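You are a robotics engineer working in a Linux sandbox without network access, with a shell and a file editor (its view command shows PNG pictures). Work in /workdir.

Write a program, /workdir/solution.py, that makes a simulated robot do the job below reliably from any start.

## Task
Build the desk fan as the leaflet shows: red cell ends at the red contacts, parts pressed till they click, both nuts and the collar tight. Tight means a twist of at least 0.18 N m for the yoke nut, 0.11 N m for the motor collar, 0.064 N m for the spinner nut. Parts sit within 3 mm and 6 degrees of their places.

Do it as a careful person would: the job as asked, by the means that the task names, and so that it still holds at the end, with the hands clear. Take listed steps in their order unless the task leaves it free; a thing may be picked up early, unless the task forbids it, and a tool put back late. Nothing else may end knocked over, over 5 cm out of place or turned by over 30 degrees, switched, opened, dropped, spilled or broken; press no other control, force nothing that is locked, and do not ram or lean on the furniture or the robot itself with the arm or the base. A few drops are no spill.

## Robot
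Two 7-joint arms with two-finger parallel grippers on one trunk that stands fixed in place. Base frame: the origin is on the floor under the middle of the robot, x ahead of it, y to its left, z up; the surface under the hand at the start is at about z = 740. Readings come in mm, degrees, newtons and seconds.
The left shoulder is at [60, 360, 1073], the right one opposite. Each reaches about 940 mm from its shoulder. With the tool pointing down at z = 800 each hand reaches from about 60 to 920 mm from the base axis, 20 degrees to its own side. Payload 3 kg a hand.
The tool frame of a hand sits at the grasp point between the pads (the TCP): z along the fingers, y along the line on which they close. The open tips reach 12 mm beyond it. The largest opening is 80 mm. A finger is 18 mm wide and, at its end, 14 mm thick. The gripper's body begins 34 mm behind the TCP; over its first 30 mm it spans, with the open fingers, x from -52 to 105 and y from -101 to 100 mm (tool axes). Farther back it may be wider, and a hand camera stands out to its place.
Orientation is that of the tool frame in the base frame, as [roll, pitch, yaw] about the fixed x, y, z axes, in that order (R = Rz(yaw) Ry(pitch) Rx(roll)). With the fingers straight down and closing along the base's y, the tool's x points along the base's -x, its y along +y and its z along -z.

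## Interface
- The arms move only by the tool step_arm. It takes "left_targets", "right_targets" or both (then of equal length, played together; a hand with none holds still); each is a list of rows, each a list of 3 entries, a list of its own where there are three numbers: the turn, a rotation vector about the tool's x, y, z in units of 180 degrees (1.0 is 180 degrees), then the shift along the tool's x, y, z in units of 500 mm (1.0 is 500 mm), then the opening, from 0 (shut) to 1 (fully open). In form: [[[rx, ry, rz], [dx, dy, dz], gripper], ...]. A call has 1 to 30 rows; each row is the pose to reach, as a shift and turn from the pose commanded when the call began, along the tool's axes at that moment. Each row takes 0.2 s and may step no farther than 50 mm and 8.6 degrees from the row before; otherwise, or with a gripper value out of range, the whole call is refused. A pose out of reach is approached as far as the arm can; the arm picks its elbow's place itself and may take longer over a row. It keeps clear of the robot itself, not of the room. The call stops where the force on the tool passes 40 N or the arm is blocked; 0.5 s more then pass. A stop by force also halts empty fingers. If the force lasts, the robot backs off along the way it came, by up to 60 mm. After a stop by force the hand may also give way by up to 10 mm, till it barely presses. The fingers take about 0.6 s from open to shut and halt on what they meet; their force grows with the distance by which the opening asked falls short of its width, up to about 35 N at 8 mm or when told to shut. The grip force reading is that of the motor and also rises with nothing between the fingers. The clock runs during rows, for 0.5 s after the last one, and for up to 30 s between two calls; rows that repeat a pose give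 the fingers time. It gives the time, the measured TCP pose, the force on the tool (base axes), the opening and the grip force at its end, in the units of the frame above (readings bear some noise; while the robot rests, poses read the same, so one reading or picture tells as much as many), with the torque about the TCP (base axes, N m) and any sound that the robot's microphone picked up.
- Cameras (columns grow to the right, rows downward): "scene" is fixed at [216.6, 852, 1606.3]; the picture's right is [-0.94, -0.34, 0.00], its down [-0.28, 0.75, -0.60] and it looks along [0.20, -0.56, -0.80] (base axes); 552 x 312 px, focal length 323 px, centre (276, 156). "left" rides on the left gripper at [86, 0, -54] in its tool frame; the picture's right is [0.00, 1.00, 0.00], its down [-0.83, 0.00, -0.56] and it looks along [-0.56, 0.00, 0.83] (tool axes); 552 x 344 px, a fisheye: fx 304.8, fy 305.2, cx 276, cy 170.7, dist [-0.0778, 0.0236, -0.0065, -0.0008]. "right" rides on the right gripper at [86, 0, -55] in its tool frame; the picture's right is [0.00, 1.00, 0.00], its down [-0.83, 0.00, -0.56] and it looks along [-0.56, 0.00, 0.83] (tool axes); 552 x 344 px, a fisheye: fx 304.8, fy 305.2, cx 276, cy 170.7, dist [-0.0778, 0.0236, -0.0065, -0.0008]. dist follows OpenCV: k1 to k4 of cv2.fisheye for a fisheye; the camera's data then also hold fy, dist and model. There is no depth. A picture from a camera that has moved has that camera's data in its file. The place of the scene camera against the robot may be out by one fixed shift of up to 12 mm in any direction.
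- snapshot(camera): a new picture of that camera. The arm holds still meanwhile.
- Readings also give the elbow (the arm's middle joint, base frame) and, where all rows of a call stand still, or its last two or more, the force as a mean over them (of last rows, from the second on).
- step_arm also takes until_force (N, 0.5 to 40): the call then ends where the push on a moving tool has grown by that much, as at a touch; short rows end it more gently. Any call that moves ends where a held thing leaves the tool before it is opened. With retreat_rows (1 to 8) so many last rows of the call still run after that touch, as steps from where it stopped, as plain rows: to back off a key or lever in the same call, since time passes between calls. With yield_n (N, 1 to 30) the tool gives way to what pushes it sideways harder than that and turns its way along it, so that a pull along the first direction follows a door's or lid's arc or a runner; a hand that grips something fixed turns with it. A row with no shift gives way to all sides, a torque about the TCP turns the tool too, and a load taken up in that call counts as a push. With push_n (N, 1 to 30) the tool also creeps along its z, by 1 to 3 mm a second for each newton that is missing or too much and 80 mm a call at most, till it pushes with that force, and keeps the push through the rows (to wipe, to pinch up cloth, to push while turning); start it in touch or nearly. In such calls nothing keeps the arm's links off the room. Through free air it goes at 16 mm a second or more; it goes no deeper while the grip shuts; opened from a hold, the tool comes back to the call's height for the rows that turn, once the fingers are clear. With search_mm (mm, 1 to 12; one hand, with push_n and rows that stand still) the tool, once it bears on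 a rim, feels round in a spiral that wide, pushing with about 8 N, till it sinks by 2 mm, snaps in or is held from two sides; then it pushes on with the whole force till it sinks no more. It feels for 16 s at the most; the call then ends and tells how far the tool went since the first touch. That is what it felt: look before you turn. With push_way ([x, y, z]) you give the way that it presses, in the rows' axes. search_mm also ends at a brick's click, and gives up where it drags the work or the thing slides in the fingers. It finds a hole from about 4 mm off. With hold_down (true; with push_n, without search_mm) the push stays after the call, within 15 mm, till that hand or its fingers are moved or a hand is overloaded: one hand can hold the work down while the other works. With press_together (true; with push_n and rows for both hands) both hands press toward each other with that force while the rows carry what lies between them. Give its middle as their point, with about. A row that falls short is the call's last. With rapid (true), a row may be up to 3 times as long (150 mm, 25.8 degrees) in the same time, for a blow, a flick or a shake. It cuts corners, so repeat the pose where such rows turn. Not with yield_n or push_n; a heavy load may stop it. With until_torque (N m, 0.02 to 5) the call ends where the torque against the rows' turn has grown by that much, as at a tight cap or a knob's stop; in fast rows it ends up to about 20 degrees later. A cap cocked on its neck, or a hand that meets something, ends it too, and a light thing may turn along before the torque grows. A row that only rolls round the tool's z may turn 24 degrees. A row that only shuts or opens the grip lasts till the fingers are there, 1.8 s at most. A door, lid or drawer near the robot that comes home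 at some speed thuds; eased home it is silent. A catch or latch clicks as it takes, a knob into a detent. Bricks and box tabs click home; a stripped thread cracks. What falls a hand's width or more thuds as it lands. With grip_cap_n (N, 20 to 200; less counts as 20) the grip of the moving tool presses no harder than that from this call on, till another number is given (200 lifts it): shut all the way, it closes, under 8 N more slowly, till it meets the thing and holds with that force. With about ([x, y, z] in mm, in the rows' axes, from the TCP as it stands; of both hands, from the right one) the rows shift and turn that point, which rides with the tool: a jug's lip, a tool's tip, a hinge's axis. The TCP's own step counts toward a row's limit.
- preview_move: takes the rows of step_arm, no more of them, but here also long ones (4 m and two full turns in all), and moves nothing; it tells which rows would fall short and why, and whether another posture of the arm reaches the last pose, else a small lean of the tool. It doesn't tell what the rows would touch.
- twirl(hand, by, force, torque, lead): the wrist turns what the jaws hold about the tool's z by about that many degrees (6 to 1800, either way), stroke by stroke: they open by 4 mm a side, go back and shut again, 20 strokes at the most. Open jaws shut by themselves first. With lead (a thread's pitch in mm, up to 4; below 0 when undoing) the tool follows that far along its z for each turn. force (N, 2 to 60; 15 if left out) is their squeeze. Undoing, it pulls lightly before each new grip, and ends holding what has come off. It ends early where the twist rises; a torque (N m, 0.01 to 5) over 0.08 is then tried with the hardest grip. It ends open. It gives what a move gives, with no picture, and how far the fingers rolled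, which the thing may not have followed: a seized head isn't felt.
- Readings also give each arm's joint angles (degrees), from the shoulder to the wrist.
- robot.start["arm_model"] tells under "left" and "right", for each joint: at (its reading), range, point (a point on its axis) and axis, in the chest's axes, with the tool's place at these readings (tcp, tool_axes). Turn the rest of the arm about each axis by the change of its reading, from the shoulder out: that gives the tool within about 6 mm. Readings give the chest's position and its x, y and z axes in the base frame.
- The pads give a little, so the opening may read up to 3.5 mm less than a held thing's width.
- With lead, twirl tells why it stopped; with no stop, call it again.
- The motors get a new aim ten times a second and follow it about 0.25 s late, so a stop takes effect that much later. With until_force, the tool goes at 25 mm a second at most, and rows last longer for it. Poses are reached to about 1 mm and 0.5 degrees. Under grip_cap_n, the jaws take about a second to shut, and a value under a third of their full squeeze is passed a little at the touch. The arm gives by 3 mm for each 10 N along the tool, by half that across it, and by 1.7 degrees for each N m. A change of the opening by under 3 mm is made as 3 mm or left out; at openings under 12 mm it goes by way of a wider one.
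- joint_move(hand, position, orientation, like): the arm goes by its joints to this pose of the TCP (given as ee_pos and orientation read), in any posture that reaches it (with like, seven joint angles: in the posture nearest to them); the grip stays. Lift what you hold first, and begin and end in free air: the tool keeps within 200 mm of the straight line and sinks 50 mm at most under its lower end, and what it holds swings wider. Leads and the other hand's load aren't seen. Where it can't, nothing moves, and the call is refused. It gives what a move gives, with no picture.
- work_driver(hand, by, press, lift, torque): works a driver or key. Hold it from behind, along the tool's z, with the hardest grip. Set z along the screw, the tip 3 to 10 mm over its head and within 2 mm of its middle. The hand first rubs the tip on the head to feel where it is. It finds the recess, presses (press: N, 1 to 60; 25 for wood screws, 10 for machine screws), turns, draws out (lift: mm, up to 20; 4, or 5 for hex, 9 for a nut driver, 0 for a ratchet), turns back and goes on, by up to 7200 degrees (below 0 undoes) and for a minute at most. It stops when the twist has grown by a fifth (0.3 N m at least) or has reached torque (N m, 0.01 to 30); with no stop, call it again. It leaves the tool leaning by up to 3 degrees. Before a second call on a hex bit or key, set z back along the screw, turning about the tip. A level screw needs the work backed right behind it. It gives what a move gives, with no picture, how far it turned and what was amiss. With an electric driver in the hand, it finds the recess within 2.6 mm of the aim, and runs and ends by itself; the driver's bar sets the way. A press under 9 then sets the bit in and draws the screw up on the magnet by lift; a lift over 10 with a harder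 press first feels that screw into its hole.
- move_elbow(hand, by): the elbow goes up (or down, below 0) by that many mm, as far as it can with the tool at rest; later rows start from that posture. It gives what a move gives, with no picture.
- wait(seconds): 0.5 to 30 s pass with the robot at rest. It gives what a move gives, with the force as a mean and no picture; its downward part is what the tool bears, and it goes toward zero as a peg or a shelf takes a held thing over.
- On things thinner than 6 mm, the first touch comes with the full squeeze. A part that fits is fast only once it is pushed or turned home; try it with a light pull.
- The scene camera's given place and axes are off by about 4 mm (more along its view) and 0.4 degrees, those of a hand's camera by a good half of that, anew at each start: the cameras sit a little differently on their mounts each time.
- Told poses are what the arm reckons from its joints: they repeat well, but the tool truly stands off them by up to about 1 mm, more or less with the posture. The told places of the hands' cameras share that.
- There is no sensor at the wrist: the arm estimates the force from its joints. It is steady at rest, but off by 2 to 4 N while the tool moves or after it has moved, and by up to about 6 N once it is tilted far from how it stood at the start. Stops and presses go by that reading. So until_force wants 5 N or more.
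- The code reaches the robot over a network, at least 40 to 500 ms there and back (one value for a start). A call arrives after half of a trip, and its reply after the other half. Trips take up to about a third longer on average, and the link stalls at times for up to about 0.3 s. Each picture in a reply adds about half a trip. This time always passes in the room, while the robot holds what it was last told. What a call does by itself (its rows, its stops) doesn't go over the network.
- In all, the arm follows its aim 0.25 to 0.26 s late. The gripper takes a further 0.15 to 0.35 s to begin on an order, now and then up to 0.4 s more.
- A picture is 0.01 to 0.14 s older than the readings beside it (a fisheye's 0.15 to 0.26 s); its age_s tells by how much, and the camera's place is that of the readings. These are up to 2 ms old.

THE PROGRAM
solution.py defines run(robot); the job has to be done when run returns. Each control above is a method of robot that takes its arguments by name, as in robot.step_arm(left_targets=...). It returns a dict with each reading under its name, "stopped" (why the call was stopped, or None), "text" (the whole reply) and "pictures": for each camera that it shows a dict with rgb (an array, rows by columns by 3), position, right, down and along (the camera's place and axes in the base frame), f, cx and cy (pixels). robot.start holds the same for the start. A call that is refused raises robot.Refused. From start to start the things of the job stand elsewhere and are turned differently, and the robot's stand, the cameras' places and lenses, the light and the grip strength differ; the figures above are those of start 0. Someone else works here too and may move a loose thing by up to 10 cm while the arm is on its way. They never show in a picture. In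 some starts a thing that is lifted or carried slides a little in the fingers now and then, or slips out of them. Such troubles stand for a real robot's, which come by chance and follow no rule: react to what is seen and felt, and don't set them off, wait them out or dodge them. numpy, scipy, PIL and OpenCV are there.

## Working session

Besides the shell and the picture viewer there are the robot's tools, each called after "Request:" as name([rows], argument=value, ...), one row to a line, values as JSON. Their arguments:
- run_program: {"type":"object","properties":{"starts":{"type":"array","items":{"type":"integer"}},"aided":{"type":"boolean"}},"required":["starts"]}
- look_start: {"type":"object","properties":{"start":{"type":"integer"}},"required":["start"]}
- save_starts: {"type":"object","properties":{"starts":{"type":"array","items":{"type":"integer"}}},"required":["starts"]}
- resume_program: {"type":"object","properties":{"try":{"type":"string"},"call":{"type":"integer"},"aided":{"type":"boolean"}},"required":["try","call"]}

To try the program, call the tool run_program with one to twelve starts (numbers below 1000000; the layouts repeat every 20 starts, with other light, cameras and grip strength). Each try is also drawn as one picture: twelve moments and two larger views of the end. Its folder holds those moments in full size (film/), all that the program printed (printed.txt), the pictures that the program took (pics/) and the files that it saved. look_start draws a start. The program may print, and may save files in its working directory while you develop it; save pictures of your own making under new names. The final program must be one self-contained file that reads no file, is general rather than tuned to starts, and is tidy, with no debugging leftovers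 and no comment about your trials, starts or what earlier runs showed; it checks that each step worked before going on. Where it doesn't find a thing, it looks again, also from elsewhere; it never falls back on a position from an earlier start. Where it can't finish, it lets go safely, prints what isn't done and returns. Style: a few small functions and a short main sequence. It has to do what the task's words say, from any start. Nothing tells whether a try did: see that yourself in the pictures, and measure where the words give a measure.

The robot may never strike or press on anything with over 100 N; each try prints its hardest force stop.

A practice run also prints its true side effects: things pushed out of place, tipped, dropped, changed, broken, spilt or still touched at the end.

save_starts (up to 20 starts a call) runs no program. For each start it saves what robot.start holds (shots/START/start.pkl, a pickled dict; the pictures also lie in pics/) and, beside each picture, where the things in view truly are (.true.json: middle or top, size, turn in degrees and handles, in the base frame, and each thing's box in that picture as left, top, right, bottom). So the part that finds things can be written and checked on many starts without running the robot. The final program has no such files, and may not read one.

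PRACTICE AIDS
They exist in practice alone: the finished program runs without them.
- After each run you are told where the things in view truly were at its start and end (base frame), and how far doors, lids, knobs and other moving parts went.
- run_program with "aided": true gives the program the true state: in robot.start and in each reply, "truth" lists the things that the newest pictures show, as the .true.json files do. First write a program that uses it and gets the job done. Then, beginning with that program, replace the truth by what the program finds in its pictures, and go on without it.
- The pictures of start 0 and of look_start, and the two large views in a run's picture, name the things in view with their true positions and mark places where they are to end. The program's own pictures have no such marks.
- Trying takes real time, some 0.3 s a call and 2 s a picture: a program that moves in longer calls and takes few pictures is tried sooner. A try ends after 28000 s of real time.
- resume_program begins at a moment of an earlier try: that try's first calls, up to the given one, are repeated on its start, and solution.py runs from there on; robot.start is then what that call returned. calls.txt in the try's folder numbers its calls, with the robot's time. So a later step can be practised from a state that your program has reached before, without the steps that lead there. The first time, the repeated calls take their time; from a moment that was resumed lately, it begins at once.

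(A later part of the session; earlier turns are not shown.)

View /workdir/v/a.png

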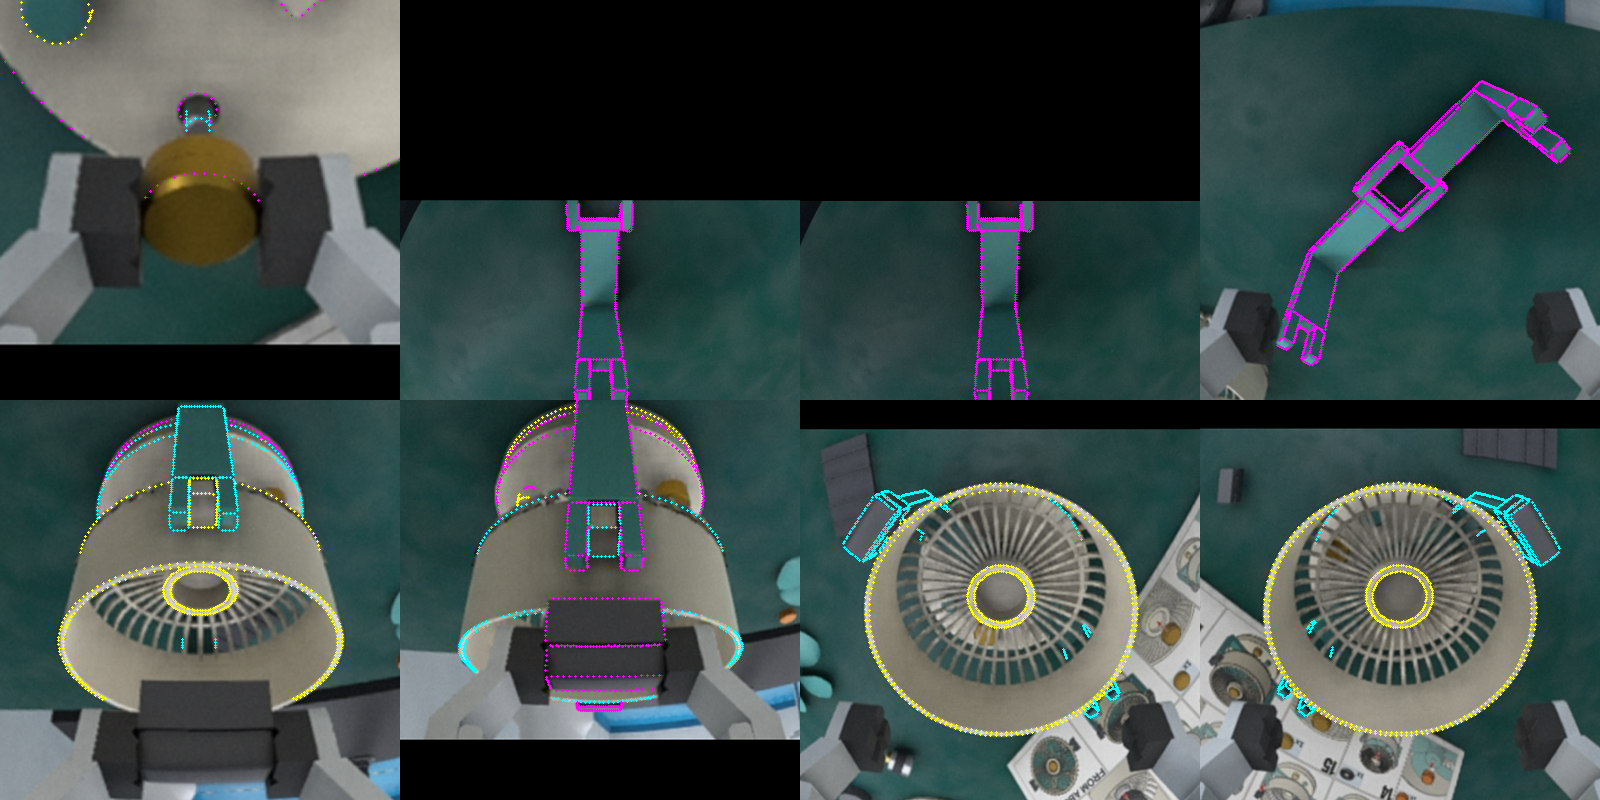

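```bash
cd /workdir; ls; wc -l src/*.py
```

```text
__pycache__
ba.py
cal1.py
cal2.py
data
det0.py
det1.py
det2.py
dev.py
devbench.py
devdata.py
devrun.py
dt.sh
env.sh
full.py
lg.sh
lib0.py
m1.py
m2.py
m3.py
me_left3.pkl
mk.sh
mklay.py
mock.py
mockall.sh
old
parts3.pkl
pics
rt1.py
runs
shots
show.py
solution.py
src
start0
sub.py
t1.py
t2.py
t3.py
t4.py
t5.py
t6.py
t6lib.py
t7.py
t8.py
tools.py
tplan.py
tr.py
tri.py
v
  111 src/a_geom.py
   96 src/b_kin.py
  104 src/c_hand.py
  277 src/d_see.py
  130 src/e_parts.py
  118 src/ea_find.py
  175 src/f_bench.py
  302 src/g_work.py
   34 src/h_job.py
   18 src/z_main.py
 1365 total
```

```bash
cd /workdir; cat src/a_geom.py src/b_kin.py src/c_hand.py
```

```text
from collections import namedtuple
from contextlib import suppress
from functools import cached_property
from itertools import islice

import numpy as np
import cv2
from scipy import ndimage
from scipy.optimize import linear_sum_assignment
from scipy.spatial import cKDTree
from scipy.spatial.transform import Rotation

TABLE = 740.4
HIGH = 1050.0
UP = np.array([0.0, 0.0, 1.0])


class Trouble(Exception):
    """A step did not work as it should."""


def check(condition, trouble):
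    if not condition:
        raise Trouble(trouble)


# ---------------------------------------------------------------- poses (4 x 4, mm and degrees)

def shift(x=0.0, y=0.0, z=0.0):
    pose = np.eye(4)
    pose[:3, 3] = x, y, z
    return pose


def turn(x=0.0, y=0.0, z=0.0):
    """The turn about the given rotation vector."""
    pose = np.eye(4)
    pose[:3, :3] = cv2.Rodrigues(np.radians([float(x), float(y), float(z)]))[0]
    return pose


def inv(pose):
    back = np.eye(4)
    back[:3, :3] = pose[:3, :3].T
    back[:3, 3] = -pose[:3, :3].T @ pose[:3, 3]
    return back


def apply(pose, points):
    return np.asarray(points, float) @ pose[:3, :3].T + pose[:3, 3]


def rotvec(pose):
    return Rotation.from_matrix(pose[:3, :3]).as_rotvec(degrees=True)


def heading(pose):
    return np.degrees(np.arctan2(pose[1, 0], pose[0, 0]))


def lean(pose):
    """How far the z axis of a pose is from upright."""
    return np.degrees(np.arccos(np.clip(pose[2, 2], -1, 1)))


def wrap(angle, period=360.0):
    return (angle + period / 2) % period - period / 2


def raised(pose, by):
    return shift(z=by) @ pose


def at_height(pose, z):
    return raised(pose, z - pose[2, 3])


def apart(a, b):
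    return float(np.linalg.norm(a[:3, 3] - b[:3, 3]))


def angle_between(a, b):
    return float(np.linalg.norm(rotvec(inv(a) @ b)))


DOWN = np.diag([-1.0, 1.0, -1.0, 1.0])


def swing_and_twist(tool):
    """Splits a tool pose into its tilt from straight down and its yaw."""
    axis = np.cross(-UP, tool[:3, 2])
    size = np.linalg.norm(axis)
    swing = axis / max(size, 1e-9) * np.degrees(np.arctan2(size, -tool[2, 2]))
    return swing, heading(turn(*-swing) @ tool @ DOWN)


def upright(tool):
    return shift(*tool[:3, 3]) @ turn(z=swing_and_twist(tool)[1]) @ DOWN


def rolls(tool, angle):
    """Poses that roll a tool about its own axis."""
    count = int(np.ceil(abs(angle) / 23.5))
    return [tool @ turn(z=angle * (k + 1) / count) for k in range(count)]


def between(start, goal, step=45.0):
    """Poses on the straight way to the goal."""
    change = rotvec(inv(start) @ goal)
    count = int(np.ceil(max(apart(start, goal) / step, np.linalg.norm(change) / 8) - 1e-6))
    return [shift(*(goal[:3, 3] - start[:3, 3]) * s) @ start @ turn(*change * s) for s in np.linspace(0, 1, count + 1)[1:]]

# ---------------------------------------------------------------- the arms

class Chain:
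    """The joints of one arm, to know beforehand what it can reach."""

    def __init__(self, model, chest):
        self.at, self.range = np.array(model["at"]), np.array(model["range"])
        self.points = np.array(model["point"]) + chest
        self.axes = np.array(model["axis"]) / np.linalg.norm(model["axis"], axis=1, keepdims=True)
        self.cross = np.array([np.cross(np.eye(3), axis) for axis in self.axes])
        self.tool = shift(*(np.array(model["tcp"]) + chest))
        self.tool[:3, :3] = Rotation.from_matrix(np.array(model["tool_axes"]).T).as_matrix()
        self.shoulder = self.points[0]
        self.sense = np.sign(self.axes[0, 2])

    def forward(self, joints):
        """The tool's pose, and a point on each joint's axis with that axis."""
        angles = np.radians(joints - self.at)[:, None, None]
        turns = np.eye(3) + np.sin(angles) * self.cross + (1 - np.cos(angles)) * self.cross @ self.cross
        pose, points, axes = np.eye(4), np.empty((7, 3)), np.empty((7, 3))
        for k, (rotation, point) in enumerate(zip(turns, self.points)):
            points[k], axes[k] = pose[:3, :3] @ point + pose[:3, 3], pose[:3, :3] @ self.axes[k]
            pose[:3, :3] = pose[:3, :3] @ rotation
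            pose[:3, 3] = points[k] - pose[:3, :3] @ point
        return pose @ self.tool, points, axes

    def solve(self, goal, joints, rounds=25):
        """The posture near the given one that reaches the goal well inside the joints' limits, or None."""
        for _ in range(rounds):
            pose, points, axes = self.forward(joints)
            miss = np.r_[(goal[:3, 3] - pose[:3, 3]) / 300, cv2.Rodrigues(goal[:3, :3] @ pose[:3, :3].T)[0].ravel()]
            if np.abs(miss).max() < 3e-3:
                return joints
            jacobian = np.vstack([np.cross(axes, pose[:3, 3] - points).T / 300, axes.T])
            change = jacobian.T @ np.linalg.solve(jacobian @ jacobian.T + 1e-3 * np.eye(6), miss)
            joints = joints + np.degrees(change) * min(1, 0.5 / np.abs(change).max())
            joints = np.clip(joints, self.range[:, 0] + 2, self.range[:, 1] - 2)
        return None

    def track(self, poses, joints):
        for pose in poses:
            joints = None if joints is None else self.solve(pose, joints, 8)
        return joints

    def bearing(self, pose):
        offset = pose[:2, 3] - self.shoulder[:2]
        return np.degrees(np.arctan2(offset[1], offset[0]))

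    def arc(self, start, goal, long_way):
        """Tool poses that lead round the shoulder to the goal, the wrist rolling the short or the long way."""
        def polar(pose):
            local = turn(z=-self.bearing(pose)) @ shift(*-self.shoulder) @ pose
            swing, yaw = swing_and_twist(local)
            return np.r_[self.bearing(pose), local[:3, 3], swing, yaw]

        def pose_at(p):
            return shift(*self.shoulder) @ turn(z=p[0]) @ shift(*p[1:4]) @ turn(*p[4:7]) @ turn(z=p[7]) @ DOWN

        first, change = polar(start), polar(goal) - polar(start)
        change[7] = wrap(change[7]) - long_way * np.copysign(360.0, wrap(change[7]))
        samples = [pose_at(first + s * change) for s in np.linspace(0, 1, 9)]
        count = int(8 * max(max(apart(a, b) / 46, angle_between(a, b) / 8.2) for a, b in zip(samples, samples[1:]))) + 1
        return [pose_at(first + change * (k + 1) / count) for k in range(count)]

    def route(self, joints, start, goal, height):
        """Poses that lead up to a height, round to the goal and down, if the arm can follow them."""
        first, last = at_height(start, height), at_height(goal, height)
        for rise, over in ((first, last), (upright(first), upright(last))):
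            for long_way in (False, True):
                across = between(first, rise) + self.arc(rise, over, long_way) + between(over, last)
                legs = between(start, first), across, between(last, goal)
                if self.track(sum(legs, []), joints) is not None:
                    return legs
        return None

    def posture(self, goal):
        """The elbow-up posture for a tool pose, or None."""
        bearing = self.bearing(goal)
        roll = wrap(self.sense * (bearing - swing_and_twist(goal)[1]) - self.range[6].mean()) + self.range[6].mean()
        far = np.clip((np.linalg.norm(goal[:2, 3] - self.shoulder[:2]) - 400) / 400, -0.5, 1)
        return self.solve(goal, np.array([self.sense * bearing, 10 + 45 * far, 0, 145 - 85 * far, 0, 30 + 40 * far, roll]))

    def slack(self, joints):
        """How many degrees a posture keeps from the nearest limit, a stretched elbow being one."""
        if joints is None:
            return -1.0
        return min((joints - self.range[:, 0]).min(), (self.range[:, 1] - joints).min(), (joints[3] - 40) / 2)

    def strain(self, tool):
        """How awkward a tool pose is: the wrist rolled far or nearly straight, or the elbow swung aside."""
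        joints = self.posture(tool)
        if joints is None:
            return np.inf
        return abs(joints[6] - self.range[6].mean()) / 10 + 2 * max(0, 18 - joints[5]) + abs(joints[2]) / 3



GIVE = 0.38


class Hand:
    """One arm with its gripper and camera. All goals are tool poses in the base frame."""

    def __init__(self, robot, side):
        self.robot, self.side = robot, side
        self.chain = Chain(robot.start["arm_model"][side], np.array(robot.start["chest position"]))
        self.mount_error, self.clicks = np.eye(4), 0
        self.held = self.hold = self.held_width = self.way_back = None
        self.read(robot.start)
        self.aim = self.pose
        self.opening = 80.0 if self.width > 78 else 0.0

    def listen(self, reply):
        self.clicks += (reply.get("heard") or "").count("snap")
        return reply

    def read(self, reply):
        value = lambda name: np.array(reply[f"{self.side}_{name}"], float)
        self.pose = shift(*value("ee_pos"))
        self.pose[:3, :3] = Rotation.from_euler("xyz", value("orientation"), degrees=True).as_matrix()
        self.joints, self.width = value("joint angles"), float(value("gripper_width"))
        self.force, self.torque = value("ft_force"), value("torque")
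        return self.listen(reply)

    def is_at(self, goal):
        return apart(self.pose, goal) < 4 and angle_between(self.pose, goal) < 2.5

    def check_hold(self):
        if self.held and self.opening == 0 and self.width < 0.6 * self.held_width:
            part, self.held = self.held, None
            part.pose = part.rested(self.pose @ self.hold)
            raise Trouble(f"the {part.name} slipped out of the fingers")

    def play(self, poses, opening=None, **options):
        """Runs through the poses, one a row, and tells whether it came to their end."""
        openings = np.broadcast_to(self.opening if opening is None else np.clip(opening, 0, 80), len(poses))
        for first in range(0, len(poses), 30):
            batch = list(zip(poses, openings))[first:first + 30]
            rows = [[(rotvec(step) / 180).tolist(), (step[:3, 3] / 500).tolist(), float(width) / 80]
                    for pose, width in batch for step in [inv(self.aim) @ pose]]
            stopped = self.read(self.robot.step_arm(**{f"{self.side}_targets": rows}, **options))["stopped"]
            last, self.opening = batch[-1]
            self.aim = self.pose if stopped or "search_mm" in options else shift(*last[:3, 3]) @ turn(*rotvec(last))
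            if "push_n" in options and not stopped:
                self.aim = at_height(self.aim, self.pose[2, 3] - GIVE * max(self.force[2], 0))
            self.check_hold()
            if stopped:
                return False
        return True

    def go(self, goal, rest=0, **options):
        return self.play((between(self.aim, goal) or [goal]) + [goal] * rest, **options)

    def rise(self, by, **options):
        return self.go(raised(self.aim, by), **options)

    def grip(self, opening):
        self.play([self.aim], opening)

    def push(self, force, rows=5, **options):
        """Pushes straight down for a while."""
        self.play([self.aim] * rows, push_n=force, push_way=(-self.aim[2, :3]).tolist(), **options)

    def eased(self):
        """The aim at which the hand stays where it is without pushing."""
        return at_height(self.aim, self.pose[2, 3])

    def lower(self, goal, force=9):
        """Goes to the goal or as far as a touch lets it. A touch that is only felt once doesn't count."""
        for _ in range(4):
            before = self.pose
            if self.go(goal, until_force=force):
                return True
            if apart(before, self.pose) < 0.8:
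                break
        return False

    def approach(self, goal):
        """Comes down on the goal gently, and on the last bit makes up for what the arm lags behind its aim."""
        return self.lower(raised(goal, 7)) and self.lower(goal @ inv(self.pose) @ self.aim)

    def swing(self, goal):
        """Goes by the joints, high over the table, into the elbow-up posture above the goal."""
        over = at_height(goal, max(HIGH, goal[2, 3]))
        joints = self.chain.posture(over)
        check(joints is not None, "a pose is out of reach")
        self.aim = self.pose
        self.rise(max(0, HIGH - self.aim[2, 3]))
        angles = Rotation.from_matrix(over[:3, :3]).as_euler("xyz", degrees=True)
        reply = self.read(self.robot.joint_move(hand=self.side, position=over[:3, 3].tolist(), orientation=angles.tolist(), like=joints.tolist()))
        self.aim = self.pose if reply["stopped"] else over
        self.check_hold()

    def load(self):
        return [(self.held.shape, self.pose @ self.hold)] if self.held else []

    def look(self):
        picture = self.listen(self.robot.snapshot(camera=self.side))["pictures"][self.side]
        return View(dict(picture, tool=self.pose, width=self.width), self.mount_error, self.load())
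```

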